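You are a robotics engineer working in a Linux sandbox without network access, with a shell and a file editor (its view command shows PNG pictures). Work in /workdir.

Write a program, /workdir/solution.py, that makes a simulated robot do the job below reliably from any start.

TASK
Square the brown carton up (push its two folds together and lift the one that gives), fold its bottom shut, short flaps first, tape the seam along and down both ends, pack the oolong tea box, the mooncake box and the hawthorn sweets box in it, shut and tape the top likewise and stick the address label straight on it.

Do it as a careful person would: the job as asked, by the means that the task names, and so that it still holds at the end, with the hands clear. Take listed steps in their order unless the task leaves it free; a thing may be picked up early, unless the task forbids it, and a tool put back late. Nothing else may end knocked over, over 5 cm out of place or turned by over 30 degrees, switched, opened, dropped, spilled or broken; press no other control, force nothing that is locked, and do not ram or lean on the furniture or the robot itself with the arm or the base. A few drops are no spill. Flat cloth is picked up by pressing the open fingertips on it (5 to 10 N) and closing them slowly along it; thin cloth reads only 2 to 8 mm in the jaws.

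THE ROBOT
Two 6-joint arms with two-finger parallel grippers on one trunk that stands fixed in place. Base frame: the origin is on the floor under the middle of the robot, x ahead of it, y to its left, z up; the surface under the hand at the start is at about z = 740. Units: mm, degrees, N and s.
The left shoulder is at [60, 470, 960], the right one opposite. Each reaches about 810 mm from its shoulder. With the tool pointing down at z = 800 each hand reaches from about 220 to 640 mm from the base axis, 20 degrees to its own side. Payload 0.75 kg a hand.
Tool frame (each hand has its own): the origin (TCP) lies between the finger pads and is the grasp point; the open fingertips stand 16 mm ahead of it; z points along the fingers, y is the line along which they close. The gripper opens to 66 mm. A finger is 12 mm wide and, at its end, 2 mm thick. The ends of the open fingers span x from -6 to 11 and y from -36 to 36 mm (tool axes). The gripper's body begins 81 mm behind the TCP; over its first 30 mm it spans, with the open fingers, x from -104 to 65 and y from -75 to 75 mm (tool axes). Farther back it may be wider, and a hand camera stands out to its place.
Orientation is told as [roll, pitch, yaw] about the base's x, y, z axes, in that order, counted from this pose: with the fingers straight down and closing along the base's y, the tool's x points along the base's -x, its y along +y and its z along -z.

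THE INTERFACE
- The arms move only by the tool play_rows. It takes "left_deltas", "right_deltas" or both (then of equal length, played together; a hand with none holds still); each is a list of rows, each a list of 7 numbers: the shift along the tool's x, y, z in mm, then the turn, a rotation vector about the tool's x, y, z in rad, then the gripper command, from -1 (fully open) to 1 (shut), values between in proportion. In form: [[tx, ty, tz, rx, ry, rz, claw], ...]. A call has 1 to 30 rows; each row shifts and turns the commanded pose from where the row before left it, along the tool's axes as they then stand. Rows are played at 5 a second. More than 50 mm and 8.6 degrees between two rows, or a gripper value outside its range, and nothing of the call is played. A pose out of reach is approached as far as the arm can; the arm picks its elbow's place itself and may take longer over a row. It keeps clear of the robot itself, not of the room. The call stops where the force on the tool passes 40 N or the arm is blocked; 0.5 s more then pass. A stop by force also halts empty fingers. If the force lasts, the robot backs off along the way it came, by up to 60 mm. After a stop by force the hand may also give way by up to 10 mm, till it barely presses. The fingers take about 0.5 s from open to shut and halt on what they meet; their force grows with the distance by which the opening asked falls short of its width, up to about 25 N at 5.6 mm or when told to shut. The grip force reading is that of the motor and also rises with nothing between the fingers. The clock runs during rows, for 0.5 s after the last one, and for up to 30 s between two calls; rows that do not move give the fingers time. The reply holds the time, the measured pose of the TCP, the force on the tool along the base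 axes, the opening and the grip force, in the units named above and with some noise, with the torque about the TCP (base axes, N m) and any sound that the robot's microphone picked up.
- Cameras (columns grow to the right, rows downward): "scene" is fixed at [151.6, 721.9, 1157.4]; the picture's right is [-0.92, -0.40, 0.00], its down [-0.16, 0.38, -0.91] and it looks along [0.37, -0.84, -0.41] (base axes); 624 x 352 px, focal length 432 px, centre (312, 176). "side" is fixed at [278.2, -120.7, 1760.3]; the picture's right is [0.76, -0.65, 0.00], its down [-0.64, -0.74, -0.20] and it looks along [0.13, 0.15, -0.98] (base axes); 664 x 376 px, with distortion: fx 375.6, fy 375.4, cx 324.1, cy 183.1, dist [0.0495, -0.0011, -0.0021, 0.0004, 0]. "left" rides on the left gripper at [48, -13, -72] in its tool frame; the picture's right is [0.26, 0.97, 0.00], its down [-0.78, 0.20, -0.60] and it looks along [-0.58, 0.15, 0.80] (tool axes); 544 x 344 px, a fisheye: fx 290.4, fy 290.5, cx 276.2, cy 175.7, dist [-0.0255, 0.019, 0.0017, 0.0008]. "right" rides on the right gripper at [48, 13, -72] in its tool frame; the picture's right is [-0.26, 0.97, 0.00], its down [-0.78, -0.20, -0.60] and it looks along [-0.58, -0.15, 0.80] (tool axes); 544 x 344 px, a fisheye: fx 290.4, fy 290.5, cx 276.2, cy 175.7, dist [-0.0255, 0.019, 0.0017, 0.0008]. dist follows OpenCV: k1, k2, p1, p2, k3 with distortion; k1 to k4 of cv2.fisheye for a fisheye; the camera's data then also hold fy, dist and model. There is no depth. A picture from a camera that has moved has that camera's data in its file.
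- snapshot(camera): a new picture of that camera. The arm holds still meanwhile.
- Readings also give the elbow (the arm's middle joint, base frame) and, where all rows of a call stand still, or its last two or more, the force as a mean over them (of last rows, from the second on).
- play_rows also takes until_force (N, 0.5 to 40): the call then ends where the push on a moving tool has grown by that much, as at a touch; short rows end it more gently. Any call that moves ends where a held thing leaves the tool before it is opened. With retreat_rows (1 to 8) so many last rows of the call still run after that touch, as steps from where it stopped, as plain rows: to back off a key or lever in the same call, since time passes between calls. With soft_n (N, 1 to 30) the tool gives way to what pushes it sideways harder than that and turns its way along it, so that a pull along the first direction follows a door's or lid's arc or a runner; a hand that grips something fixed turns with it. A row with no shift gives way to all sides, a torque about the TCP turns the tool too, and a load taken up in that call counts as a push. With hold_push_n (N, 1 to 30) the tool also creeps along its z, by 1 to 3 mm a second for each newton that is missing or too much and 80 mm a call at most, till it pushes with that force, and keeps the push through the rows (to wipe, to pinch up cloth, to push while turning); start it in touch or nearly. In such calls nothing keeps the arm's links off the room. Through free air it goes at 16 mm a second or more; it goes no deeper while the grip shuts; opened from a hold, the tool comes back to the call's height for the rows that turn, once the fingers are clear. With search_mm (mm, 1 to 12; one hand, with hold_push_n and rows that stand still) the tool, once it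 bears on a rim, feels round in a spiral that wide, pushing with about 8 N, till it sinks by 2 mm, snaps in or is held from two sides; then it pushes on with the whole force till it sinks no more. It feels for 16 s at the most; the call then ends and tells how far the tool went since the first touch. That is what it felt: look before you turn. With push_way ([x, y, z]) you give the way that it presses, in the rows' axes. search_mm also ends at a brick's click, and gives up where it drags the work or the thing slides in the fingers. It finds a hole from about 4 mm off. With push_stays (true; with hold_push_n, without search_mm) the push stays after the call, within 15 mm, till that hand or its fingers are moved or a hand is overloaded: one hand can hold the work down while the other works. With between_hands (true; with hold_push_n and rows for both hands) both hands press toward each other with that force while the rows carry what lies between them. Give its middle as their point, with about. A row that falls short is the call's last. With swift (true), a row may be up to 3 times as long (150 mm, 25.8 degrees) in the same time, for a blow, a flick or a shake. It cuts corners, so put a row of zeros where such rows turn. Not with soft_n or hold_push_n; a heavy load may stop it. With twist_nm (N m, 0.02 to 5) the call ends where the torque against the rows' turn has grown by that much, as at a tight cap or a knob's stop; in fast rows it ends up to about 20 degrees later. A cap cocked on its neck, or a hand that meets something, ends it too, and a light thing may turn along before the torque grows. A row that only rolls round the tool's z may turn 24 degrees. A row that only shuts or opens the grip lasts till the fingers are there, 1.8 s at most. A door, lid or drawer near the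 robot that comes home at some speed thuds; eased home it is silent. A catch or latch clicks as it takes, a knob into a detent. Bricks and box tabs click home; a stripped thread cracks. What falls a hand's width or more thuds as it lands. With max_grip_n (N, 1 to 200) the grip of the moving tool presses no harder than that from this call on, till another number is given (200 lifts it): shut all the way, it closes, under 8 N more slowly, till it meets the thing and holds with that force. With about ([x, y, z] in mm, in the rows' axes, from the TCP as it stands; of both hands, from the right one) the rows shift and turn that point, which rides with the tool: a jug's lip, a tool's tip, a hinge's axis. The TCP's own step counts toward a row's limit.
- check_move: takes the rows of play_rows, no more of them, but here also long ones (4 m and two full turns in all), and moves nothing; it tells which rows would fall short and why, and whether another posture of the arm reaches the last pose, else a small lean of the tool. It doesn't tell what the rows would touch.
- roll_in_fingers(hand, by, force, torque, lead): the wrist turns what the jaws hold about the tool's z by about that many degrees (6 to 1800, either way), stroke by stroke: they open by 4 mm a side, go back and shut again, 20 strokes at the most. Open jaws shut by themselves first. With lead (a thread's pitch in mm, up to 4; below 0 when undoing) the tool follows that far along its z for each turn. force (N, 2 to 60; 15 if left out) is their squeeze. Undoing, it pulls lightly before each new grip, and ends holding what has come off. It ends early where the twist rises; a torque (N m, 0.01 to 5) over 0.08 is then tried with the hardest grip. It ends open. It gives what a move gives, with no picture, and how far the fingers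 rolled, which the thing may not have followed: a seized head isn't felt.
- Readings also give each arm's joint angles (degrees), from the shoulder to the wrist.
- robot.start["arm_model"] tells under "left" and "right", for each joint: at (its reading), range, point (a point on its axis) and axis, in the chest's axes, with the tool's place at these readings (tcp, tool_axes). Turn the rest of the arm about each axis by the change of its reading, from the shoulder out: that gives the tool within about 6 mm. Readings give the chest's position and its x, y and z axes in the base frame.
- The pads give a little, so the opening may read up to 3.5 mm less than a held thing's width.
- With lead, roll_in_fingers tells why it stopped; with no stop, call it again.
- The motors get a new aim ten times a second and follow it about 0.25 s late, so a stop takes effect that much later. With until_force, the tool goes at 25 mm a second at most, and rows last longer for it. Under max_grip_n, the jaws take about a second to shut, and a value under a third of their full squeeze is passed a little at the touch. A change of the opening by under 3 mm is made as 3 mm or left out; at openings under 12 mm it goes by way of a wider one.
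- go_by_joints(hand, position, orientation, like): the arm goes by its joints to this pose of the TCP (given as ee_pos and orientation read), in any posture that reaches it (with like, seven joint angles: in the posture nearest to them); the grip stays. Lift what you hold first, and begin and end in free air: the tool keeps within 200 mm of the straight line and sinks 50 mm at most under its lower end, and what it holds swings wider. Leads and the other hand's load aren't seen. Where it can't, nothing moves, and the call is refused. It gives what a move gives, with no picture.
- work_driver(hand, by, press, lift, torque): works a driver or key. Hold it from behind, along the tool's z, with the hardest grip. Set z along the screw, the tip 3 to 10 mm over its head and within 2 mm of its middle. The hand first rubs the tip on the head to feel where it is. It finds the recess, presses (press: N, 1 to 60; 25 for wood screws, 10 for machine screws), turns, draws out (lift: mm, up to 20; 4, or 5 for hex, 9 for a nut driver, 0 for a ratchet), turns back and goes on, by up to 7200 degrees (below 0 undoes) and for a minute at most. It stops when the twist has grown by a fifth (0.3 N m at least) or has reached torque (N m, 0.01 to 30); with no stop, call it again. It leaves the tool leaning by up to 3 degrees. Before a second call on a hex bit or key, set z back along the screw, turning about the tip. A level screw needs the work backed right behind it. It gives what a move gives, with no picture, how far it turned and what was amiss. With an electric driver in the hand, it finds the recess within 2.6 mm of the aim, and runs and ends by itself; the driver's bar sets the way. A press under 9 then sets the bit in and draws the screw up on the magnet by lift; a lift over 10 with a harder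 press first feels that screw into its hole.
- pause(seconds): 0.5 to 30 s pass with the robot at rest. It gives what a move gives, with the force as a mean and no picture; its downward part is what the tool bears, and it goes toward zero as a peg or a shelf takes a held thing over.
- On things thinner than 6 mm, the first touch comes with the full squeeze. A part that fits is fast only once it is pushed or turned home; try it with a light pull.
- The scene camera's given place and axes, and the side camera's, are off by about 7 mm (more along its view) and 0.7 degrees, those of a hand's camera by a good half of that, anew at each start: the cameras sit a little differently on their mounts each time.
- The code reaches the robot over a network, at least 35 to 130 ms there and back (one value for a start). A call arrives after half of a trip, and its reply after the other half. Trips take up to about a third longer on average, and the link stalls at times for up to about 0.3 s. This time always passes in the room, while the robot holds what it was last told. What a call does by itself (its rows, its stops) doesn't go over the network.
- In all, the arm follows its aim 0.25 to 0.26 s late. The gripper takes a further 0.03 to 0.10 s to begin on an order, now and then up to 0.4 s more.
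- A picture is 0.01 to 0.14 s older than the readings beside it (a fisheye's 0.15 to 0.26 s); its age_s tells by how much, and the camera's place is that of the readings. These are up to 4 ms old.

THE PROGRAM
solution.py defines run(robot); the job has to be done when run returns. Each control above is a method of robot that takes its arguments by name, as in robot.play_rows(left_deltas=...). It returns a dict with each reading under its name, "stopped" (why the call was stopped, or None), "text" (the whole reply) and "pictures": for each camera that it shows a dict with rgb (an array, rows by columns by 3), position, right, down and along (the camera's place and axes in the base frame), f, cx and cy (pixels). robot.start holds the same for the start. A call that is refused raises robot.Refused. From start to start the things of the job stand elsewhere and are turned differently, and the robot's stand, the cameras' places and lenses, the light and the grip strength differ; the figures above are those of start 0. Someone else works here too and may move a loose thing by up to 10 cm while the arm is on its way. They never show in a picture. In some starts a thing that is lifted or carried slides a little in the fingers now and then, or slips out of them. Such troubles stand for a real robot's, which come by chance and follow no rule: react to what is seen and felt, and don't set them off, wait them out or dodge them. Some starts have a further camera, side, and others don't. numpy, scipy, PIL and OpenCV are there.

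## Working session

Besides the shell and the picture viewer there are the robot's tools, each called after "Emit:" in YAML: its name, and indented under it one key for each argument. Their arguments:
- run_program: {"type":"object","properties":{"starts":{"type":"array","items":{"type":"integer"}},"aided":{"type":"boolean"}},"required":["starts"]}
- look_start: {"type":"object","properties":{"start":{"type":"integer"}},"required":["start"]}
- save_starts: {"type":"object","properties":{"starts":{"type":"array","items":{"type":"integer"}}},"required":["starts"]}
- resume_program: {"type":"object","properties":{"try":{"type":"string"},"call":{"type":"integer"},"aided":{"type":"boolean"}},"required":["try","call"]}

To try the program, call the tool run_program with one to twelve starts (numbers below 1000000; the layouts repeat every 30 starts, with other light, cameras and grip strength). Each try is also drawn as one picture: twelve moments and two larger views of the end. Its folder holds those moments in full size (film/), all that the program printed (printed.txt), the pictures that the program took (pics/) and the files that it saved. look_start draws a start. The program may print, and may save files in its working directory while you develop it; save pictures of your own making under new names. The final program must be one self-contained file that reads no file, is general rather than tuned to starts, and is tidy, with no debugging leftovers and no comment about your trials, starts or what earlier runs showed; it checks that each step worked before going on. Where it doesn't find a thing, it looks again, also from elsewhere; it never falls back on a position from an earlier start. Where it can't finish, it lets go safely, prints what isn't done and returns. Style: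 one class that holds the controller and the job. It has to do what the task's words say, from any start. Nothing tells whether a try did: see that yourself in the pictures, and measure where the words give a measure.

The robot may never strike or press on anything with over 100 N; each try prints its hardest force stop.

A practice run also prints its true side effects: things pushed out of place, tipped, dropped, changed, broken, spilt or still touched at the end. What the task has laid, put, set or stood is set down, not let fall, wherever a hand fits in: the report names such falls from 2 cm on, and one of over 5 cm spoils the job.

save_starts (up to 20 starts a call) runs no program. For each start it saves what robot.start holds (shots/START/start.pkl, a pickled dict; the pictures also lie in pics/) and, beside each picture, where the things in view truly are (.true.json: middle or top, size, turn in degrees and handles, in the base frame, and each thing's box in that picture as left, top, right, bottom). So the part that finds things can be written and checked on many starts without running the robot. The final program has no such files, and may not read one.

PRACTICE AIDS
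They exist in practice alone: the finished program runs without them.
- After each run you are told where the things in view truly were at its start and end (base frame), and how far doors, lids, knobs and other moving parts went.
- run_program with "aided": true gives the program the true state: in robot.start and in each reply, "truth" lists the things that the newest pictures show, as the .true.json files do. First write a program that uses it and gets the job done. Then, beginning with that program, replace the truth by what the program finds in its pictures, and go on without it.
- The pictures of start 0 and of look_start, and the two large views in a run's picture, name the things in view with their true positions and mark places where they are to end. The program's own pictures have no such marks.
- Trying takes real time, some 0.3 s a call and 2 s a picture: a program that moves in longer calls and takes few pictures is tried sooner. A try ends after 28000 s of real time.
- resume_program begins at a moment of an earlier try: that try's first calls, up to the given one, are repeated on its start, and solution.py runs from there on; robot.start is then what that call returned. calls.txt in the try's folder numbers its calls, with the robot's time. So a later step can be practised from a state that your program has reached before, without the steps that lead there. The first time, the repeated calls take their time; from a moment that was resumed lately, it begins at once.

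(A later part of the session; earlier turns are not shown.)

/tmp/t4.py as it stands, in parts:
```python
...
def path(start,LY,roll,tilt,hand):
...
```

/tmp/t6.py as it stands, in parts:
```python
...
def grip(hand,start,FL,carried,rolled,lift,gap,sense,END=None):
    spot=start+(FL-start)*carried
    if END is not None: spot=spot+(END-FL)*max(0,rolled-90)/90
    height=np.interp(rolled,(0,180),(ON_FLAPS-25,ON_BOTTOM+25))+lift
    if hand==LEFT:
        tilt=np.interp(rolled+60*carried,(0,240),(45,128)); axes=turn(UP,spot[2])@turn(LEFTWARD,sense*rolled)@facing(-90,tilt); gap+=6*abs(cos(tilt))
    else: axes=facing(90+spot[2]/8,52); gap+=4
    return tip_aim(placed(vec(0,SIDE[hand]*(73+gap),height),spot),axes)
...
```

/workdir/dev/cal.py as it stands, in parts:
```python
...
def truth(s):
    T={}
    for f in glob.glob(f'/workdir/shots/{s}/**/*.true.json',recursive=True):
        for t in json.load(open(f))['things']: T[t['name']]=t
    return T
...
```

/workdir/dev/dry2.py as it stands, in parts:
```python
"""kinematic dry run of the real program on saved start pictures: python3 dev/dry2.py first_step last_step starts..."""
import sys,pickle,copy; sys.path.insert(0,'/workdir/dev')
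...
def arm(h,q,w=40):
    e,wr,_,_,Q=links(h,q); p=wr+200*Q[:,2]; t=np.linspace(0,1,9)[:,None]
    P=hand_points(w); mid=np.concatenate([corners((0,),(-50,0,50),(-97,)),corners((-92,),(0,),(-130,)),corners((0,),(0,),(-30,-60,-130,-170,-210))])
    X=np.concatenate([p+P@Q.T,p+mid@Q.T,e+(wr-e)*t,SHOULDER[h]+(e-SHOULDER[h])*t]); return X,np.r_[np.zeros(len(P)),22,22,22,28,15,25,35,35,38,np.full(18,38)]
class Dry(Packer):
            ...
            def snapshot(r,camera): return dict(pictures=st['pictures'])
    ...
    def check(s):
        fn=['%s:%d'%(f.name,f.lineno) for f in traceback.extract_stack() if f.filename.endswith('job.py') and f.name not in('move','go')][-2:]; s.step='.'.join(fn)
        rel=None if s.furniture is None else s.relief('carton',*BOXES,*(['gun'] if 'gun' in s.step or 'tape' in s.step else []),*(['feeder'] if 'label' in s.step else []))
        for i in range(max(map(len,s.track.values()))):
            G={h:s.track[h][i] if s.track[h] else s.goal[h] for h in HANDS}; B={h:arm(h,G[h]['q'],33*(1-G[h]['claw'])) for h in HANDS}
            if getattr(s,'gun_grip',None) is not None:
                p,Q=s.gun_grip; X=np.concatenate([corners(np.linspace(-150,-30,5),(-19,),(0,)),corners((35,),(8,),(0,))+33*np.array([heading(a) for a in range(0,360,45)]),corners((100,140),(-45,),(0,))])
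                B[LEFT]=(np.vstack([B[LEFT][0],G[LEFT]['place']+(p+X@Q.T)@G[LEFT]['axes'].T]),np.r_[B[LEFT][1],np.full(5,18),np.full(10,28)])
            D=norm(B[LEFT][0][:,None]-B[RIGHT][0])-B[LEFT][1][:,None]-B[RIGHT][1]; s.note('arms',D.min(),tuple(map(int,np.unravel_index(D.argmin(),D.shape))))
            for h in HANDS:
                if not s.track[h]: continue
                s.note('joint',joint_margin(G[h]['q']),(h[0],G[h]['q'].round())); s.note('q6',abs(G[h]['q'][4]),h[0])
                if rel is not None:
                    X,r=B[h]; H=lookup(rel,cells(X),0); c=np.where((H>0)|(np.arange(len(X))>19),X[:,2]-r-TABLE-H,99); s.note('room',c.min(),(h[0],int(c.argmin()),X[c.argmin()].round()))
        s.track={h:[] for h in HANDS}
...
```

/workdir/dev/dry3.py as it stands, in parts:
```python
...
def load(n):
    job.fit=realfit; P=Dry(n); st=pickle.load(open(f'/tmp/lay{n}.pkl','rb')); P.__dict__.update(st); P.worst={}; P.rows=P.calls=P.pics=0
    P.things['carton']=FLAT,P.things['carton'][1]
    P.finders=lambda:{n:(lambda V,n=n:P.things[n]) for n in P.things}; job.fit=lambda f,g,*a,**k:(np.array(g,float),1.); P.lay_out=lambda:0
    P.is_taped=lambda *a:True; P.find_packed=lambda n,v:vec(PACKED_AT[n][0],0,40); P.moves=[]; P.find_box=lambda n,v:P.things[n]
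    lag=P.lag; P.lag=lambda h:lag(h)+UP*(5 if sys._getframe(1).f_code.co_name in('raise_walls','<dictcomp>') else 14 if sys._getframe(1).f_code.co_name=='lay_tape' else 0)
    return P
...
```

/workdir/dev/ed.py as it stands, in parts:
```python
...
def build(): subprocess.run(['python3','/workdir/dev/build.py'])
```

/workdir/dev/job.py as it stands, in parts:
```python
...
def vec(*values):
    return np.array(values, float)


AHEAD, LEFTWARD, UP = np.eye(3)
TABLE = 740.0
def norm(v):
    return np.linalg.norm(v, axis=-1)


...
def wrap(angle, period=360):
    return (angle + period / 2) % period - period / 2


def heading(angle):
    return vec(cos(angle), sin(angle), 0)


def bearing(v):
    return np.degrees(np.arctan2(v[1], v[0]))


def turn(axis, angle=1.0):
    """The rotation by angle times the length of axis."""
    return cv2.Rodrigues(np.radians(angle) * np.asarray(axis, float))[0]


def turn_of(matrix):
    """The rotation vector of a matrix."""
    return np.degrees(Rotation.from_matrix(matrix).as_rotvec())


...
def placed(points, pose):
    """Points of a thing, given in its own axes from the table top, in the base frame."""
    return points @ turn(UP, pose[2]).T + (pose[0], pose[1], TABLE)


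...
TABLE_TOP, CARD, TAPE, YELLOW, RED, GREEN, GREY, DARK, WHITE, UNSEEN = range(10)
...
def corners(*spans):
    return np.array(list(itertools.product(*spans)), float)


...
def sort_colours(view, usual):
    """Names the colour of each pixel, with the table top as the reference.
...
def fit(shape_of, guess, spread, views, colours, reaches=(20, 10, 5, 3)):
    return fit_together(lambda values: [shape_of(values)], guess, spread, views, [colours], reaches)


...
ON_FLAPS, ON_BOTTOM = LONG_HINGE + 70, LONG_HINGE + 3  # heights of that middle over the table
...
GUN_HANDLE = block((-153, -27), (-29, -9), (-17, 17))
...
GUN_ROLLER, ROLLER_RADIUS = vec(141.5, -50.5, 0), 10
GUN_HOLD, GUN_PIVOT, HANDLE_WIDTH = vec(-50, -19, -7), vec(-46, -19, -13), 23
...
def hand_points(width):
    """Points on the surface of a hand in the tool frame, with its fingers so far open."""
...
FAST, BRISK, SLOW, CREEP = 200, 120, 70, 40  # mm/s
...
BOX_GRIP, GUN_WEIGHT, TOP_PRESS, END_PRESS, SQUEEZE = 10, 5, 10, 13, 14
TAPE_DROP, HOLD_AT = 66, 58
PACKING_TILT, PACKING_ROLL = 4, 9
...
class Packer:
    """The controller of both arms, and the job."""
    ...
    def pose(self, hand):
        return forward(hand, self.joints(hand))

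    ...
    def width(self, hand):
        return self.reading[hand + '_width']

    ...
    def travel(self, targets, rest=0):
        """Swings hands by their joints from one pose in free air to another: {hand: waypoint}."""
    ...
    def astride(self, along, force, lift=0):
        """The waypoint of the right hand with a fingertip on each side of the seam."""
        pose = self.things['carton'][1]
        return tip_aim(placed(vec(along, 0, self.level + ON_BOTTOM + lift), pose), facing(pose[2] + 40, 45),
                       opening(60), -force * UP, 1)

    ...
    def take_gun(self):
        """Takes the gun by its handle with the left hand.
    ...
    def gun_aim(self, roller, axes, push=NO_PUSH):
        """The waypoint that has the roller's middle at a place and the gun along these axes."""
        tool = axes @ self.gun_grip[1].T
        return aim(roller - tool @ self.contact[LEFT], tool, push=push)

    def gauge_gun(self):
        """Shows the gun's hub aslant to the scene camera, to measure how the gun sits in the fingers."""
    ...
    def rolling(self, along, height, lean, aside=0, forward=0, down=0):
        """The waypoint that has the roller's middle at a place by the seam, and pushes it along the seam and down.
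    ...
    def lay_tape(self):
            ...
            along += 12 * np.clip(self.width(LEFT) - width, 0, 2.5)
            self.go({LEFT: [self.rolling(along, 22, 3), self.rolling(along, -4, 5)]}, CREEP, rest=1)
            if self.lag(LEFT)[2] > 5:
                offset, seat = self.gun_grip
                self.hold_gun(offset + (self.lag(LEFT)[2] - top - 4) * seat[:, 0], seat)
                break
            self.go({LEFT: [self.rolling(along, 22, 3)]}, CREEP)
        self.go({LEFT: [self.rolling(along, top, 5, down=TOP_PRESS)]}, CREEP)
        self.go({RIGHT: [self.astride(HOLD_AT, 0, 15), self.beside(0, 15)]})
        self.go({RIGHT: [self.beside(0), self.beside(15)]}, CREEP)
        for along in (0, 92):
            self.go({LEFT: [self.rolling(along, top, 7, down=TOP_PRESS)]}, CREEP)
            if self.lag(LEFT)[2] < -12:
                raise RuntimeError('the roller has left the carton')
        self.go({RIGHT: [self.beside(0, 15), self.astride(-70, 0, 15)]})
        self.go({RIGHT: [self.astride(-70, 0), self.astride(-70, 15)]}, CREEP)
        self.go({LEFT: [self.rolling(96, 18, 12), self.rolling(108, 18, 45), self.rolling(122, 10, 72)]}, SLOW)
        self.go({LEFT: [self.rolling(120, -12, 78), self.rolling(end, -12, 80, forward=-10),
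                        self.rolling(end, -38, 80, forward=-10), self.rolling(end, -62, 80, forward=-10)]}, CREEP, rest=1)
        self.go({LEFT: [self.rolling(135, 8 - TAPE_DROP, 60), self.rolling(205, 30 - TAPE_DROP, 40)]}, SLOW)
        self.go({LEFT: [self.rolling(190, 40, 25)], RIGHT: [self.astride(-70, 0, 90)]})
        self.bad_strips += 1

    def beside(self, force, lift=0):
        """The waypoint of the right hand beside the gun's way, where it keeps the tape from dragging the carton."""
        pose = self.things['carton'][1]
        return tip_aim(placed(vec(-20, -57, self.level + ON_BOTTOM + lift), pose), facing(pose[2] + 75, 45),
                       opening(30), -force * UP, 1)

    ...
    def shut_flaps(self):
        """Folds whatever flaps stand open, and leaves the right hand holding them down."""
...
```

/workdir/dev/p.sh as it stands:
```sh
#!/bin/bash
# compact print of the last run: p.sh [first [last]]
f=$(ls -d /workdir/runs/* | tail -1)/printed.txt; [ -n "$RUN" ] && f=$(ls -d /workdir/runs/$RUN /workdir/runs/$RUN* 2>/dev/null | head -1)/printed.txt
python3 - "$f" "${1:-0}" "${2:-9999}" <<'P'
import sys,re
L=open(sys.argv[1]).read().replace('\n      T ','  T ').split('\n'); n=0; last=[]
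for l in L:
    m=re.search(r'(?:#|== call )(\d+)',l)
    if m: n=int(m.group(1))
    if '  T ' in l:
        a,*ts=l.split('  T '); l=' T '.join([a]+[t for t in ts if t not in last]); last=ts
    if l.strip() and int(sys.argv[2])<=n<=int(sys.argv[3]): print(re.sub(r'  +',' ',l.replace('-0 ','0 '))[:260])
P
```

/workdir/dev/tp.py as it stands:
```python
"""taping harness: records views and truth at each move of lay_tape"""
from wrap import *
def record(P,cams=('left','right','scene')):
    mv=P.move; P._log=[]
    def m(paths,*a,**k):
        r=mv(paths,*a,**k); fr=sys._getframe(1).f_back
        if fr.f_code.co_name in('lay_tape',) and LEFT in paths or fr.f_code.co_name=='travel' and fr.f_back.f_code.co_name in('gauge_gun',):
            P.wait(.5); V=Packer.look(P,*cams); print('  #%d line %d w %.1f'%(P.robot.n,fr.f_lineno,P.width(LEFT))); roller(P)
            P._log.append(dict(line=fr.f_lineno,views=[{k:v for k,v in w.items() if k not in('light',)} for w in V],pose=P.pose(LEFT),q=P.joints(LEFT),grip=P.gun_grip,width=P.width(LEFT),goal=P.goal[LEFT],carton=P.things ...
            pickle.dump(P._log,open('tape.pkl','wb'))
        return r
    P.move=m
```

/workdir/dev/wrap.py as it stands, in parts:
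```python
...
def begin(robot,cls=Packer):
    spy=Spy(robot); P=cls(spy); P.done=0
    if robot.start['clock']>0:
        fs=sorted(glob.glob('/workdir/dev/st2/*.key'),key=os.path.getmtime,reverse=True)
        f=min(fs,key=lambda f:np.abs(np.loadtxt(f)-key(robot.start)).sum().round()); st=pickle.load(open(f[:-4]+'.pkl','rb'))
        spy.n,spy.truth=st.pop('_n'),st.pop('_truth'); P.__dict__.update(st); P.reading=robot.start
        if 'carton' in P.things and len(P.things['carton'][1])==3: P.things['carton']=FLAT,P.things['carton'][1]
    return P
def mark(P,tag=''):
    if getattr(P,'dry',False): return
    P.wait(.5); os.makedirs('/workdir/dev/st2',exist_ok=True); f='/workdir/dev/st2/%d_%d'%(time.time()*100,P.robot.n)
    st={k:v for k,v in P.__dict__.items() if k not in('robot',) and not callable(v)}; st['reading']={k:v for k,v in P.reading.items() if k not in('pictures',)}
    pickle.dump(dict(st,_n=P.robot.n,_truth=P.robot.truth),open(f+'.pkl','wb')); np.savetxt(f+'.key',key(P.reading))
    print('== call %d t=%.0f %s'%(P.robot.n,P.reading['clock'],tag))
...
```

View /workdir/v/m.png

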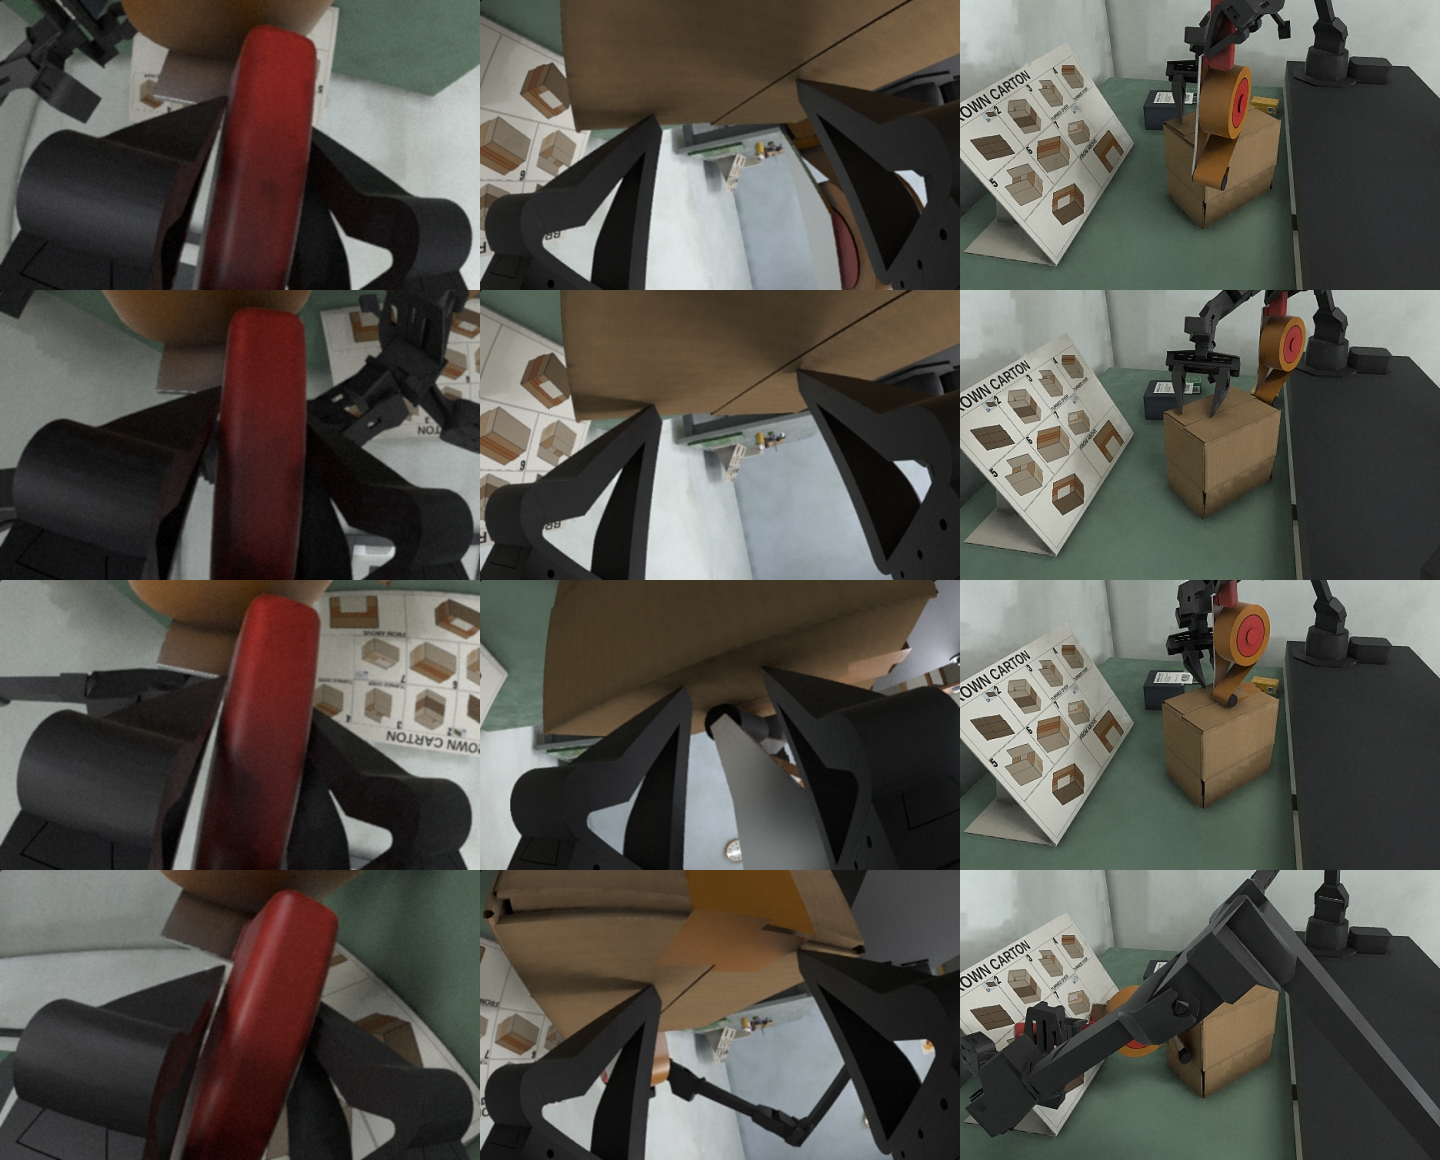

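```bash
cd /workdir; python3 - <<'E'
import sys; sys.path.insert(0,'dev')
from wrap import *
L=pickle.load(open('runs/099_start4/tape.pkl','rb'))
print(L[0]['truth']['red tape gun'])
for e in L:
    t=e['truth']['red tape gun']; G=e['pose'][1]@e['grip'][1]
    print(e['line'],t['centre'],t['handles'],t['yaw'],t.get('tilt'),t.get('size'),'model yaw %.0f tilt %.0f'%(bearing(G[:,0]),np.degrees(np.arccos(G[2,2]))))
E
sed -n 152,244p dev/src/10_vision.py
```

```text
{'name': 'red tape gun', 'centre': [321.0, 191.0, 1051.0], 'size': [307.0, 125.0, 58.0], 'yaw': -28.0, 'tilt': 92, 'foot_top_z': [896.0, 1205.0], 'handles': [[323.0, 209.0, 1144.0]]}
731 [321.0, 191.0, 1051.0] [[323.0, 209.0, 1144.0]] -28.0 92 [307.0, 125.0, 58.0] model yaw -178 tilt 90
1499 [194.0, -67.0, 1061.0] [[202.0, -56.0, 1155.0]] 25.0 91 [307.0, 125.0, 58.0] model yaw 42 tilt 90
1501 [211.0, -90.0, 994.0] [[216.0, -81.0, 1088.0]] 32.0 91 [307.0, 125.0, 58.0] model yaw 43 tilt 90
1502 [238.0, -74.0, 981.0] [[253.0, -58.0, 1074.0]] -171.0 87 [307.0, 125.0, 58.0] model yaw 56 tilt 89
1503 [231.0, -74.0, 1049.0] [[245.0, -62.0, 1142.0]] 157.0 87 [307.0, 125.0, 58.0] model yaw 53 tilt 90
1506 [236.0, -68.0, 1078.0] [[242.0, -61.0, 1172.0]] 53.0 90 [307.0, 125.0, 58.0] model yaw 48 tilt 90
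1509 [259.0, -41.0, 1071.0] [[277.0, -21.0, 1162.0]] -135.0 90 [307.0, 125.0, 58.0] model yaw -116 tilt 92
1515 [257.0, -36.0, 1071.0] [[277.0, -19.0, 1162.0]] -159.0 87 [307.0, 125.0, 58.0] model yaw -140 tilt 89
1519 [318.0, 28.0, 1072.0] [[340.0, 47.0, 1163.0]] -151.0 88 [307.0, 125.0, 58.0] model yaw -133 tilt 90
1519 [378.0, 95.0, 1072.0] [[400.0, 114.0, 1163.0]] -153.0 87 [307.0, 125.0, 58.0] model yaw -132 tilt 90
1524 [506.0, 222.0, 1017.0] [[571.0, 289.0, 1033.0]] -135.0 89 [307.0, 125.0, 58.0] model yaw -132 tilt 91
1525 [500.0, 223.0, 925.0] [[575.0, 280.0, 937.0]] -142.0 95 [307.0, 125.0, 58.0] model yaw -133 tilt 91
1527 [519.0, 246.0, 1010.0] [[573.0, 283.0, 1079.0]] -148.0 86 [307.0, 125.0, 58.0] model yaw -133 tilt 90
1528 [486.0, 200.0, 1095.0] [[519.0, 233.0, 1177.0]] -136.0 89 [307.0, 125.0, 58.0] model yaw -134 tilt 89
def showing(views, shape, colours):
    """The views in which these colours fill a good part of the place of a shape."""
    mix = np.random.default_rng(0).dirichlet(np.ones(4), 30)
    points = (mix @ shape).reshape(-1, 3)
    filled = vec(*(np.isin(lookup(view['colour'], project(view, points), UNSEEN), colours).mean() for view in views))
    return [view for view, part in zip(views, filled) if part >= .6 * filled.max()]


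def outline(view, shape):
    """Points on the outline of a shape in a view: (first corner, second corner, part of the way
    between them), their pixels, and the outward normals there."""
    normals = np.cross(shape[:, 2] - shape[:, 0], shape[:, 3] - shape[:, 1])
    faces = np.flatnonzero((normals * (view['eye'] - shape[:, 0])).sum(1) > 0)
    first = 4 * faces[:, None] + (0, 1, 2, 3)
    second = np.roll(first, -1, 1)
    points = shape.reshape(-1, 3)
    steps = np.linspace(0, 1, 6, endpoint=False)[:, None]
    rims = project(view, points[first][:, :, None] * (1 - steps) + points[second][:, :, None] * steps)
    covered = np.zeros([2 * size for size in view['colour'].shape], np.uint8)
    for rim in rims:
        cv2.fillPoly(covered, [np.int32(rim.reshape(-1, 2) * 32)], 1, shift=4)
    first, second = first.ravel(), second.ravel()
    counts = np.round(norm(project(view, points[first]) - project(view, points[second])) / 6).astype(int)
    part = np.concatenate([(np.arange(count) + .5) / max(count, 1) for count in (0, *counts)])[:, None]
    first, second = np.repeat(first, counts), np.repeat(second, counts)
    pixels, further = (project(view, points[first] * (1 - t) + points[second] * t) for t in (part, part + 1e-3))
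    normals = (further - pixels)[:, ::-1] * (-1, 1) / (norm(further - pixels)[:, None] + 1e-12)
    free = np.all([lookup(covered, 2 * (pixels + normals * out), 1) == 0 for out in (1, 4)], 0)
    return (first[free], second[free], part[free]), pixels[free], normals[free]


def match_outline(view, shape, colours, reach):
    """Looks up to reach pixels across the outline of a shape for the edge of these colours.

    Returns the outline points that found one, the edge's pixels, the normals, and the number
    of outline points that nothing hides.
    """
    points, pixels, normals = outline(view, shape)
    steps = np.arange(-reach - 5, reach + 5.1, .5)
    across = pixels[:, None] + normals[:, None] * steps[:, None]
    seen = lookup(view['colour'], across, DARK)
    inside = np.isin(seen, colours)
    if WHITE in colours:
        weights, beyond = np.full(3, .1), ~inside
    else:
        weights = np.exp(np.insert(TINTS[colours[0]], 1, 0))
        weights, beyond = unit(weights - weights.mean()), ~inside & (seen != DARK)
    contrast = lookup(view['light'] @ np.float32(weights), across, 0, order=1)
    fall = -gaussian_filter1d(contrast, 2, axis=1, order=1)
    fall *= np.roll(inside, 5, 1) & np.roll(beyond, -5, 1) & np.roll(beyond, -8, 1) & (np.abs(steps) <= reach)
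    best = (fall * np.exp(-(steps / reach) ** 2)).argmax(1)
    rows = np.arange(len(best))
    found = fall[rows, best] > .006
    middle = len(steps) // 2
    shown = found | ~np.isin(seen[:, [middle - 6, middle + 6]], screens(colours)).any(1)
    return [part[found] for part in points], across[rows, best][found], normals[found], shown.sum()


def fit_together(shapes_of, guess, spread, views, palette, reaches):
    """Fits the values of some shapes so that the outline of each follows the edges of its colours.

    Returns the values and the share of the visible outlines that agrees with them.
    """
    guess = np.asarray(guess, float)

    def match(view, shapes, reach):
        found, shown, before = [], 0, 0
        for shape, colours in zip(shapes, palette):
            (first, second, part), pixels, normals, count = match_outline(view, shape, colours, reach)
            found.append((first + before, second + before, part, pixels, normals))
            shown, before = shown + count, before + 4 * len(shape)
        return [np.concatenate(column) for column in zip(*found)], shown

    def misses(values):
        points = np.concatenate(shapes_of(values)).reshape(-1, 3)
        return np.concatenate([
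            ((project(view, points[first] * (1 - part) + points[second] * part) - pixels) * normals).sum(1)
            for view, ((first, second, part, pixels, normals), _) in zip(views, matches)])

    scaled = np.zeros(len(guess))
    for reach in reaches:
        shapes = shapes_of(guess + scaled * spread)
        matches = [match(view, shapes, reach) for view in views]
        scaled = least_squares(lambda s: np.r_[misses(guess + s * spread), s], scaled, loss='cauchy',
                               f_scale=max(1, reach / 4), max_nfev=8, xtol=1e-4, ftol=1e-4).x
    values = guess + scaled * spread
    return values, (np.abs(misses(values)) < 1.5).sum() / (sum(shown for _, shown in matches) + 5)


def fit(shape_of, guess, spread, views, colours, reaches=(20, 10, 5, 3)):
    return fit_together(lambda values: [shape_of(values)], guess, spread, views, [colours], reaches)
```

```bash
cd /workdir; cat >> dev/wrap.py <<'E'
def true_gun(t,G):
    """true axes of the gun from centre, handle, yaw and tilt, near G"""
    h=vec(*t['handles'][0])-t['centre']
    def res(v):
        R=G@turn(v); x=R[:,0]
        return np.r_[(R@vec(-93.7,-19,0)-h)/.45,(np.degrees(np.arccos(R[2,2]))-t.get('tilt',0))/.3,wrap(bearing(x)-t['yaw'])*norm(x[:2])/(.3*norm(x[:2])+.05),v/15]
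    return G@turn(least_squares(res,np.zeros(3)).x)
def roller_of(t,c,pq,grip,pose,level):
    p,Q=pq; G=Q@grip[1]; Gt=true_gun(t,G)
    a=pose[2]+wrap(c['yaw']-pose[2],180); Rt=turn(UP,a); side=np.sign((vec(*c['centre'])-placed(0*UP,pose))@Rt[:,1]); mid=vec(*c['centre'])-71.5*side*Rt[:,1]; mid[2]=TABLE+level+ON_BOTTOM-(3 if level==ON_BOTTOM else 0)
    f=lambda v:'[%s]'%' '.join('%.0f'%x for x in v)
    off=(mid-placed(0*UP,pose))@Rt
    return 'roller %s believed %s rot %s carton %s'%(f((t['centre']+Gt@GUN_ROLLER-mid)@Rt),f((p+Q@grip[0]+G@GUN_ROLLER-placed(UP*(level+ON_BOTTOM),pose))@turn(UP,pose[2])),f(turn_of(G.T@Gt)),f([*off[:2],a-pose[2]]))
def roller(P):
    P.robot.snapshot(camera='scene'); t=P.robot.truth.get('red tape gun'); c=P.robot.truth.get('brown carton')
    if t and P.gun_grip is not None: print('      T',roller_of(t,c,P.pose(LEFT),P.gun_grip,P.things['carton'][1],P.level))
E
python3 - <<'E'
import sys; sys.path.insert(0,'dev')
from wrap import *
L=pickle.load(open('runs/099_start4/tape.pkl','rb'))
P=Packer.__new__(Packer)
for e in L:
    for v in e['views']: sort_colours(v,None)
    p,Q=e['pose']; o,S=e['grip']
    def shape(v): return p+(o+S@GUN_PIVOT+(GUN_HANDLE-GUN_PIVOT)@(S@turn(v[3:])).T+S@v[:3])@Q.T
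    v,s=fit(shape,np.zeros(6),(5,3,5,8,5,8),e['views'][:1],(RED,),(60,40,20,10,5,3))
    print(e['line'],'w%.1f'%e['width'],roller_of(e['truth']['red tape gun'],e['truth']['brown carton'],e['pose'],e['grip'],e['carton'],e['level']),v,'%.2f'%s)
E
```

```text
731 w22.0 roller [135 126 -6] believed [134 131 -6] rot [0 2 0] carton [-3 7 0] [ 8.1  0.1 -3.8 -0.5 -3.1  1.9] 0.66
1499 w22.0 roller [-129 23 8] believed [-130 27 3] rot [2 1 -1] carton [-3 7 0] [ 2.6 -0.2  0.2 -3.3 -0.1 -0.5] 0.59
1501 w22.0 roller [-130 -4 -57] believed [-132 -1 -63] rot [1 1 -1] carton [-3 7 0] [ 2.2  0.   0.6 -2.9  0.9 -0.4] 0.57
1502 w24.1 roller [-120 5 -77] believed [-88 -5 -74] rot [-8 -2 9] carton [-3 7 0] [ 4.1  2.6 -0.2 -4.1 -0.3  8.4] 0.76
1503 w23.2 roller [-120 9 -8] believed [-97 -3 -5] rot [-5 -3 7] carton [-3 7 0] [ 7.4  0.  -0.1 -9.1 -4.2  5.7] 0.69
1506 w21.8 roller [-96 1 27] believed [-93 -4 26] rot [-3 -0 0] carton [-3 7 0] [10.5 -0.3 -2.3 -2.9 -3.   1. ] 0.72
1509 w21.8 roller [-87 -1 11] believed [-89 -12 10] rot [-1 -2 -1] carton [-3 7 0] [ 7.   0.5  1.3 -2.9 -0.5 -1.6] 0.52
1515 w21.8 roller [-84 11 11] believed [-83 0 9] rot [-2 -2 -0] carton [-3 7 0] [ 5.7 -0.1  2.2 -4.5 -1.3 -0.7] 0.63
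1519 w21.8 roller [1 11 11] believed [-1 -5 10] rot [0 -2 -1] carton [-3 1 0] [ 8.  -1.  -1.  -4.5  0.6 -0.1] 0.70
1519 w21.8 roller [91 14 11] believed [91 -5 10] rot [-2 -2 -1] carton [-3 1 0] [ 9.  -0.6 -1.5 -2.4 -1.4 -0.8] 0.65
1524 w21.8 roller [123 3 4] believed [125 -14 7] rot [-1 -2 -2] carton [-4 0 0] [11.3 -0.  -1.2 -0.4 -6.2  0.8] 0.77
1525 w23.2 roller [117 17 -83] believed [106 -14 -60] rot [6 -9 -8] carton [-4 0 0] [ 18.   -2.   -4.6  11.4 -19.2  -0.8] 0.73Traceback (most recent call last):
  File "<stdin>", line 6, in <module>
  File "/workdir/dev/job.py", line 263, in sort_colours
    seen = seen[seen[:, 2] > np.percentile(seen[:, 2], 80) - .6]
                             ~~~~~~~~~~~~~^^^^^^^^^^^^^^^^
    return _quantile_unchecked(
        a, q, axis, out, overwrite_input, method, keepdims, weights)
    return _ureduce(a,
                    func=_quantile_ureduce_func,
    ...<5 lines>...
                    overwrite_input=overwrite_input,
                    method=method)
    r = func(a, **kwargs)
    result = _quantile(arr,
                       quantiles=q,
    ...<2 lines>...
                       out=out,
                       weights=wgt)
    slices_having_nans = np.isnan(arr[-1, ...])
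                                  ~~~^^^^^^^^^
IndexError: index -1 is out of bounds for axis 0 with size 0
```

```bash
cd /workdir; cat >> dev/tp.py <<'E'
def window(P):
    P.shut_flaps(); P.take_gun(); s=P; end,top=113,10; s.gauge_gun()
    def go(*W,sp=CREEP,tag=''):
        r=s.rips; s.go({LEFT:list(W)},sp,rest=1); print('  #%d %s rips %d w %.1f'%(s.robot.n,tag,s.rips-r,s.width(LEFT))); roller(s)
    s.travel({LEFT: s.rolling(-50, 35, 0, 130)})
    s.go({LEFT: [s.rolling(-132, 30, 0, 70), s.rolling(-132, 0, -3, 30)]})
    for a in (-14,):
        s.go({LEFT: [s.rolling(-132, -10, -5,a), s.rolling(-132, -TAPE_DROP, -5,a)]}, rest=1)
        go(s.rolling(-end, -TAPE_DROP, -5,a, forward=13),tag='near%d'%a); go(s.rolling(-end, -10, -5,a, forward=13))
        s.go({LEFT:[s.rolling(-end, -6, -5,a, forward=5),s.rolling(-end,24,-5,a,forward=5)]},CREEP)
    first=True
    for a in (-12,-20,-26,-32,-6,-2,2):
        s.go({LEFT:[s.rolling(-75,22,3,a),s.rolling(-75,top,5,a)]},CREEP); go(s.rolling(-75,top,5,a,down=10),tag='top%d'%a)
        if first:
            s.go({RIGHT: [s.astride(HOLD_AT, 0, 15), s.beside(0, 15)]}); s.go({RIGHT: [s.beside(0), s.beside(15)]}, CREEP); first=False
        go(s.rolling(-10,top,7,a,down=10)); go(s.rolling(60,top,7,a,down=10))
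        s.go({LEFT:[s.rolling(60,top,7,a),s.rolling(70,90,7,a),s.rolling(-75,60,3,a)]},SLOW)
    s.go({RIGHT: [s.beside(0, 15), s.astride(-70, 0, 15)],LEFT:[s.rolling(40,60,7),s.rolling(96,30,12)]})
    s.go({RIGHT: [s.astride(-70, 0), s.astride(-70, 15)]}, CREEP)
    for a,tw in ((-10,0),(-18,0),(-26,0),(-10,-6),(-10,6)):
        def R(*x,**k):
            w=s.rolling(*x,aside=a,**k); G=w['axes']@s.gun_grip[1]; return s.gun_aim(w['place']+w['axes']@s.contact[LEFT],G@turn(AHEAD,tw),w['push'])
        s.go({LEFT: [R(96, 25, 12), R(108, 25, 45), R(122, 10, 72)]}, SLOW)
        go(R(120, -12, 78),tag='far%d,%d'%(a,tw)); go(R(end, -12, 80, forward=-10)); go(R(end, -38, 80, forward=-10)); go(R(end, -62, 80, forward=-10))
        s.go({LEFT: [R(135, 8 - TAPE_DROP, 60), R(205, 30 - TAPE_DROP, 40),R(190,40,25)]}, SLOW)
E
cat > solution.py <<'E'
import sys; sys.path.insert(0,'/workdir/dev')
from tp import *
def run(robot):
    P=begin(robot)
    try: window(P)
    except Exception as e: print('FAIL',repr(e))
    print('\n'*3000)
E
```

```text
(no output)
```

Emit:
resume_program:
  try: "098_start4"
  call: 111
  aided: true

```text
start 4: the program ran to its end; ended at 350 s after 78 calls; force stops 0; side effects: parcel back bottom is still touched; picture: runs/100_start4/film.png
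truly, at the start (base frame, mm): brown carton middle [424.0, 128.0, 742.0], turned -111.0 degrees; oolong tea box middle [517.0, -423.0, 760.0], turned -174.0 degrees; brown carton inside top [382.0, 144.0, 813.0], turned -111.0 degrees; mooncake box middle [345.0, -193.0, 758.0], turned 24.0 degrees; hawthorn sweets box middle [247.0, -393.0, 756.0], turned 169.0 degrees; address label middle [523.0, -270.0, 815.0], turned -83.0 degrees; brown carton left wall middle [435.0, 156.0, 748.0], turned to 2.0 degrees (shut 90.0, open 0.0); brown carton left bottom flap middle [358.0, 186.0, 748.0], turned to 0.0 degrees (shut 90.0, open 0.0); brown carton front bottom flap middle [343.0, 159.0, 742.0], turned to 0.0 degrees (shut 90.0, open 0.0); label feeder middle [549.0, -267.0, 777.0], turned -83.0 degrees; brown carton left top flap middle [512.0, 127.0, 748.0], turned to 0.0 degrees (shut 90.0, open 0.0); brown carton front top flap middle [505.0, 98.0, 742.0], turned to 0.0 degrees (shut 90.0, open 0.0); brown carton back wall middle [374.0, -2.0, 751.0], turned to 178.0 degrees (shut 90.0, open 0.0); brown carton back bottom flap middle [294.0, 28.0, 751.0], turned to 0.0 degrees (shut 90.0, open 0.0); brown carton right wall middle [364.0, -31.0, 744.0], turned to 2.0 degrees (shut 90.0, open 0.0); brown carton back top flap middle [455.0, -33.0, 751.0], turned to 0.0 degrees (shut 90.0, open 0.0)
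truly, at the end (base frame, mm): brown carton middle [291.0, 105.0, 861.0], turned -133.0 degrees; oolong tea box middle [517.0, -423.0, 760.0], turned -174.0 degrees; brown carton inside top [343.0, 56.0, 906.0], turned -133.0 degrees; mooncake box middle [369.0, -343.0, 758.0], turned 91.0 degrees; hawthorn sweets box middle [241.0, -418.0, 756.0], turned -171.0 degrees; address label middle [523.0, -270.0, 815.0], turned -83.0 degrees; brown carton back bottom flap middle [365.0, 26.0, 912.0], turned to 90.3 degrees (shut 90.0, open 0.0); brown carton back wall middle [391.0, 2.0, 861.0], turned to 92.7 degrees (shut 90.0, open 0.0); brown carton right bottom flap middle [296.0, 4.0, 908.0], turned to 90.0 degrees (shut 90.0, open 0.0); brown carton front bottom flap middle [317.0, 81.0, 912.0], turned to 90.3 degrees (shut 90.0, open 0.0); brown carton left bottom flap middle [385.0, 103.0, 908.0], turned to 90.0 degrees (shut 90.0, open 0.0); brown carton right wall middle [271.0, -21.0, 861.0], turned to 87.3 degrees (shut 90.0, open 0.0); brown carton left wall middle [411.0, 127.0, 861.0], turned to 87.3 degrees (shut 90.0, open 0.0); brown carton back top flap middle [391.0, 2.0, 775.0], turned to 0.2 degrees (shut 90.0, open 0.0); brown carton right top flap middle [271.0, -20.0, 779.0], turned to 1.0 degrees (shut 90.0, open 0.0); brown carton front top flap middle [291.0, 105.0, 775.0], turned to 0.9 degrees (shut 90.0, open 0.0)
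truly, parts that move: brown carton left wall turns from 90 (shut) to 0 (open) degrees: 2 at the start, 2 to 89.7 on the way, 87.3 at the end; brown carton left bottom flap turns from 90 (shut) to 0 (open) degrees: 0 at the start, 0 to 143.6 on the way, 90 at the end; brown carton front bottom flap turns from 90 (shut) to 0 (open) degrees: 0 at the start, 0 to 90.4 on the way, 90.3 at the end; brown carton left top flap turns from 90 (shut) to 0 (open) degrees: 0 at the start, 0 to 0 on the way, -0 at the end; brown carton front top flap turns from 90 (shut) to 0 (open) degrees: 0 at the start, 0 to 10.7 on the way, 0.9 at the end; brown carton back wall turns from 90 (shut) to 0 (open) degrees: 178 at the start, 90.3 to 178 on the way, 92.7 at the end; brown carton back bottom flap turns from 90 (shut) to 0 (open) degrees: 0 at the start, -1.4 to 90.3 on the way, 90.3 at the end; brown carton right wall turns from 90 (shut) to 0 (open) degrees: 2 at the start, 2 to 89.7 on the way, 87.3 at the end
```

```bash
cd /workdir; dev/p.sh | grep -v "heard: [rip, ]*'" | cut -c1-170
```

```text
 #178 near-14 rips 0 w 24.1 T roller [-120 -2 -80] believed [-89 -18 -75] rot [-9 -4 9] carton [-4 5 -0]
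 #180 rips 1 w 24.6 T roller [-118 -5 -16] believed [-85 -20 -12] rot [-5 -5 9] carton [-4 5 -0]
 #184 top-12 rips 1 w 21.8 T roller [-73 -7 11] believed [-74 -19 13] rot [0 -3 -0] carton [-4 5 -0]
 !!#186 ['heard: rip, snap']
 !!#188 ['stopped in row 6 (left hand): the held thing left the tool; the commanded pose is now the measured one']
FAIL RuntimeError('the arm was stopped (stopped in row 6 (left hand): the held thing left the tool; the commanded pose is now the measured one)')
```

View /workdir/runs/100_start4/film.png

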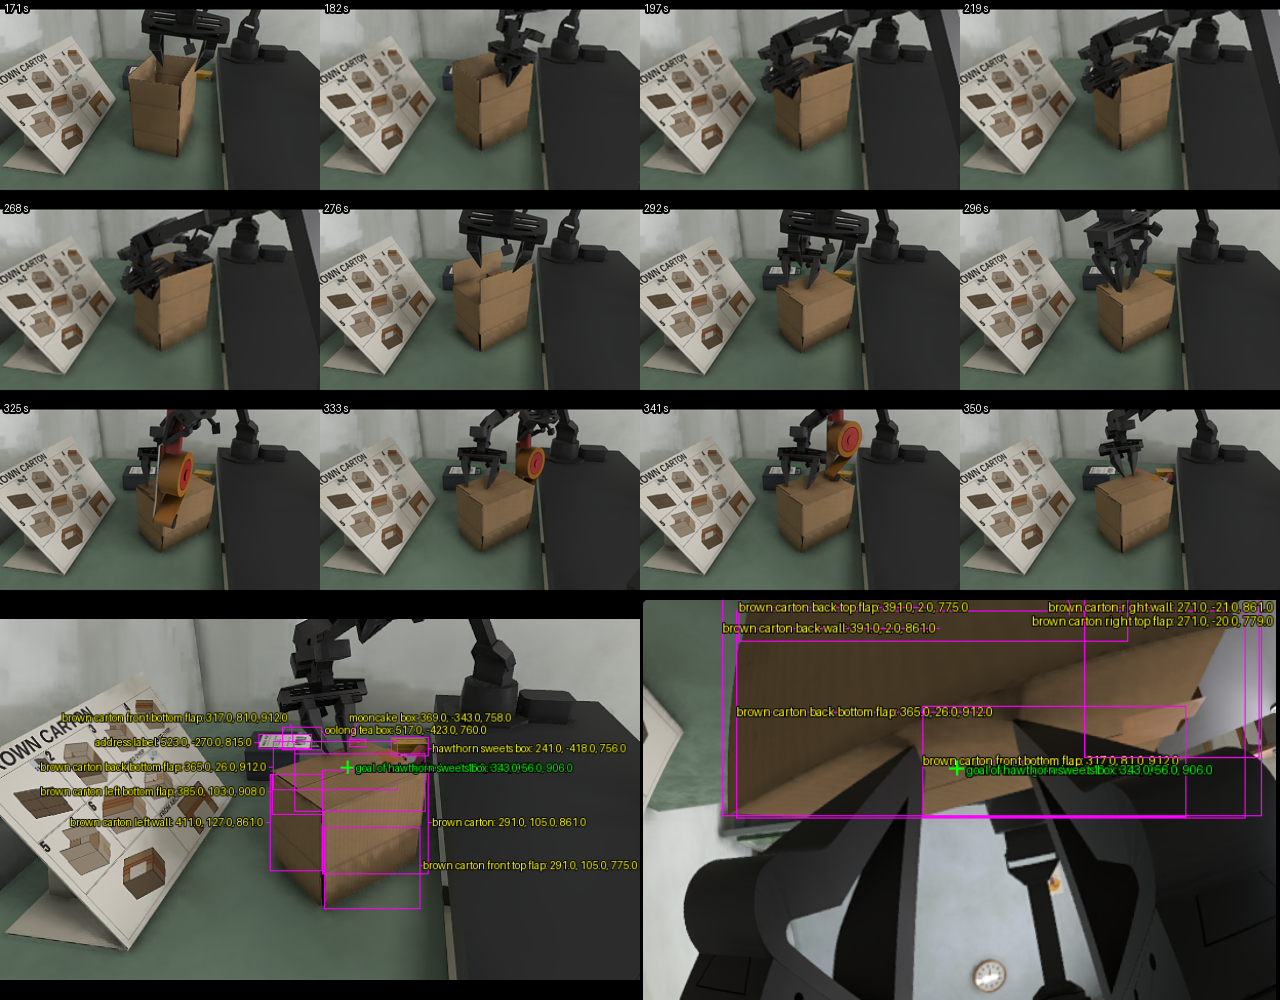

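```bash
cd /workdir; python3 - <<'E'
import sys; sys.path.insert(0,'dev'); from ed import *
rep('60','''        self.go({RIGHT: [self.astride(HOLD_AT, 0, 15), self.beside(0, 15)]})
        self.go({RIGHT: [self.beside(0), self.beside(15)]}, CREEP)
''','''        self.go({RIGHT: [self.astride(HOLD_AT, 0, 15), self.beside(HOLD_AT + 10, 0, 15), self.beside(20, 0, 15)]})
        self.go({RIGHT: [self.beside(20, 0), self.beside(20, 15)]}, CREEP)
''')
rep('60','''self.go({RIGHT: [self.beside(0, 15), self.astride(-70, 0, 15)]})''','''self.go({RIGHT: [self.beside(20, 0, 15), self.beside(-55, 0, 15), self.astride(-70, 0, 15)]})''')
rep('60','def beside(self, force, lift=0):','def beside(self, along, force, lift=0):')
rep('60','vec(-20, -57,','vec(along, -57,')
rep('30','TAPE_DROP, HOLD_AT = 66, 58','TAPE_DROP, HOLD_AT = 66, 64')
build()
s=open('dev/tp.py').read()
s=s.replace("s.go({RIGHT: [s.astride(HOLD_AT, 0, 15), s.beside(0, 15)]}); s.go({RIGHT: [s.beside(0), s.beside(15)]}, CREEP)","s.go({RIGHT: [s.astride(HOLD_AT, 0, 15), s.beside(HOLD_AT+10,0,15), s.beside(20,0, 15)]}); s.go({RIGHT: [s.beside(20,0), s.beside(20,15)]}, CREEP); roller(s)")
s=s.replace("""s.go({RIGHT: [s.beside(0, 15), s.astride(-70, 0, 15)],LEFT:[s.rolling(40,60,7),s.rolling(96,30,12)]})""","""s.go({LEFT:[s.rolling(40,60,7),s.rolling(96,30,12)]}); s.go({RIGHT: [s.beside(20,0, 15),s.beside(-55,0,15), s.astride(-70, 0, 15)]})""")
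s=s.replace("(-12,-20,-26,-32,-6,-2,2)","(-12,-18,-24,-6,-2,2)")
s=s.replace("P.shut_flaps(); P.take_gun(); s=P","P.shut_flaps(); mark(P,'shut'); P.take_gun(); s=P")
open('dev/tp.py','w').write(s)
s=open('dev/dry2.py').read()
old=s[s.index("p,Q=s.gun_grip; X=np.concatenate"):s.index("            D=norm(B[LEFT]")]
new='''p,Q=s.gun_grip; X=np.concatenate([corners(np.linspace(-150,-30,9),(-19,),(0,)),corners((35.5,),(8,),(-20,0,20)).repeat(16,0)+50*np.array([heading(a) for a in np.arange(48)*22.5]),np.array([(x,np.interp(x,(-27,150),(-26,-57)),z) for x in range(-27,151,12) for z in(-25,)]),corners((141,),(-50,),(-20,0,20))])
                B[LEFT]=(np.vstack([B[LEFT][0],G[LEFT]['place']+(p+X@Q.T)@G[LEFT]['axes'].T]),np.r_[B[LEFT][1],np.full(9,17),np.full(48+15,5),np.full(3,11)])
'''
s=s.replace(old,new)
s=s.replace("P=hand_points(w); mid","P=hand_points(w); P=np.concatenate([P,corners((-22,0,22),(-75,-56,56,75),(-81,-96,-112)),corners((-65,-92,-120),(-30,0,30),(-110,-130,-150))]); mid")
open('dev/dry2.py','w').write(s)
E
python3 dev/dry3.py 4 4 | cut -c1-300
```

```text
4 square the c t=48 calls 13 pics 4 arms 118 joint 27 q6 25 room 23
4 stand it on  t=68 calls 22 pics 8 arms 165 joint 22 q6 31 room 16
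FAIL 4 shut and tape the bottom the right hand does not reach [438.  59. 946.] [1599, 1516]
```

Emit:
resume_program:
  try: "098_start4"
  call: 111
  aided: true

```text
start 4: the program ran to its end; ended at 295 s after 66 calls; force stops 0; side effects: parcel back bottom is still touched; parcel front bottom is still touched; pc gun is still touched; picture: runs/101_start4/film.png
truly, at the start (base frame, mm): brown carton middle [424.0, 128.0, 742.0], turned -111.0 degrees; oolong tea box middle [517.0, -423.0, 760.0], turned -174.0 degrees; brown carton inside top [382.0, 144.0, 813.0], turned -111.0 degrees; mooncake box middle [345.0, -193.0, 758.0], turned 24.0 degrees; hawthorn sweets box middle [247.0, -393.0, 756.0], turned 169.0 degrees; address label middle [523.0, -270.0, 815.0], turned -83.0 degrees; brown carton left wall middle [435.0, 156.0, 748.0], turned to 2.0 degrees (shut 90.0, open 0.0); brown carton left bottom flap middle [358.0, 186.0, 748.0], turned to 0.0 degrees (shut 90.0, open 0.0); brown carton front bottom flap middle [343.0, 159.0, 742.0], turned to 0.0 degrees (shut 90.0, open 0.0); label feeder middle [549.0, -267.0, 777.0], turned -83.0 degrees; brown carton left top flap middle [512.0, 127.0, 748.0], turned to 0.0 degrees (shut 90.0, open 0.0); brown carton front top flap middle [505.0, 98.0, 742.0], turned to 0.0 degrees (shut 90.0, open 0.0); brown carton back wall middle [374.0, -2.0, 751.0], turned to 178.0 degrees (shut 90.0, open 0.0); brown carton back bottom flap middle [294.0, 28.0, 751.0], turned to 0.0 degrees (shut 90.0, open 0.0); brown carton right wall middle [364.0, -31.0, 744.0], turned to 2.0 degrees (shut 90.0, open 0.0); brown carton back top flap middle [455.0, -33.0, 751.0], turned to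 0.0 degrees (shut 90.0, open 0.0)
truly, at the end (base frame, mm): brown carton middle [288.0, 101.0, 861.0], turned -132.0 degrees; oolong tea box middle [517.0, -423.0, 760.0], turned -174.0 degrees; brown carton inside top [342.0, 53.0, 906.0], turned -132.0 degrees; mooncake box middle [369.0, -343.0, 758.0], turned 91.0 degrees; hawthorn sweets box middle [247.0, -393.0, 756.0], turned 169.0 degrees; address label middle [523.0, -270.0, 815.0], turned -83.0 degrees; brown carton left bottom flap middle [383.0, 101.0, 908.0], turned to 90.1 degrees (shut 90.0, open 0.0); brown carton back bottom flap middle [364.0, 24.0, 912.0], turned to 90.3 degrees (shut 90.0, open 0.0); brown carton front bottom flap middle [315.0, 77.0, 911.0], turned to 90.3 degrees (shut 90.0, open 0.0); brown carton left wall middle [408.0, 126.0, 861.0], turned to 87.4 degrees (shut 90.0, open 0.0); red tape gun middle [274.0, -38.0, 1071.0], turned -137.0 degrees; brown carton back wall middle [391.0, 0.0, 861.0], turned to 92.6 degrees (shut 90.0, open 0.0); brown carton right bottom flap middle [296.0, 1.0, 908.0], turned to 90.2 degrees (shut 90.0, open 0.0); brown carton left top flap middle [408.0, 126.0, 779.0], turned to -0.0 degrees (shut 90.0, open 0.0); brown carton right wall middle [272.0, -25.0, 861.0], turned to 87.4 degrees (shut 90.0, open 0.0); brown carton back top flap middle [392.0, -1.0, 775.0], turned to -2.6 degrees (shut 90.0, open 0.0)
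truly, parts that move: brown carton left wall turns from 90 (shut) to 0 (open) degrees: 2 at the start, 2 to 89.7 on the way, 87.4 at the end; brown carton left bottom flap turns from 90 (shut) to 0 (open) degrees: 0 at the start, 0 to 142.8 on the way, 90.1 at the end; brown carton front bottom flap turns from 90 (shut) to 0 (open) degrees: 0 at the start, 0 to 90.4 on the way, 90.3 at the end; brown carton left top flap turns from 90 (shut) to 0 (open) degrees: 0 at the start, 0 to 0 on the way, -0 at the end; brown carton front top flap turns from 90 (shut) to 0 (open) degrees: 0 at the start, 0 to 10 on the way, 9.3 at the end; brown carton back wall turns from 90 (shut) to 0 (open) degrees: 178 at the start, 90.3 to 178 on the way, 92.6 at the end; brown carton back bottom flap turns from 90 (shut) to 0 (open) degrees: 0 at the start, -1.4 to 90.3 on the way, 90.3 at the end; brown carton right wall turns from 90 (shut) to 0 (open) degrees: 2 at the start, 2 to 89.7 on the way, 87.4 at the end
```

```bash
cd /workdir; dev/p.sh | grep -v "heard: [rip, ]*'" | cut -c1-170 | sed 's/ T roller//; s/believed/b/'
```

```text
== call 146 t=244 shut
 #170 near-14 rips 0 w 24.4 [-121 -10 -82] b [-91 -18 -75] rot [-5 -2 9] carton [-4 6 0]
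 #172 rips 1 w 25.2 [-120 -6 -16] b [-84 -20 -9] rot [-8 -4 10] carton [-4 6 0]
 #176 top-12 rips 0 w 21.8 [-73 -11 11] b [-75 -18 15] rot [0 -1 -1] carton [-4 6 0]
FAIL RuntimeError('the right hand does not reach [435. 68. 946.]')
```

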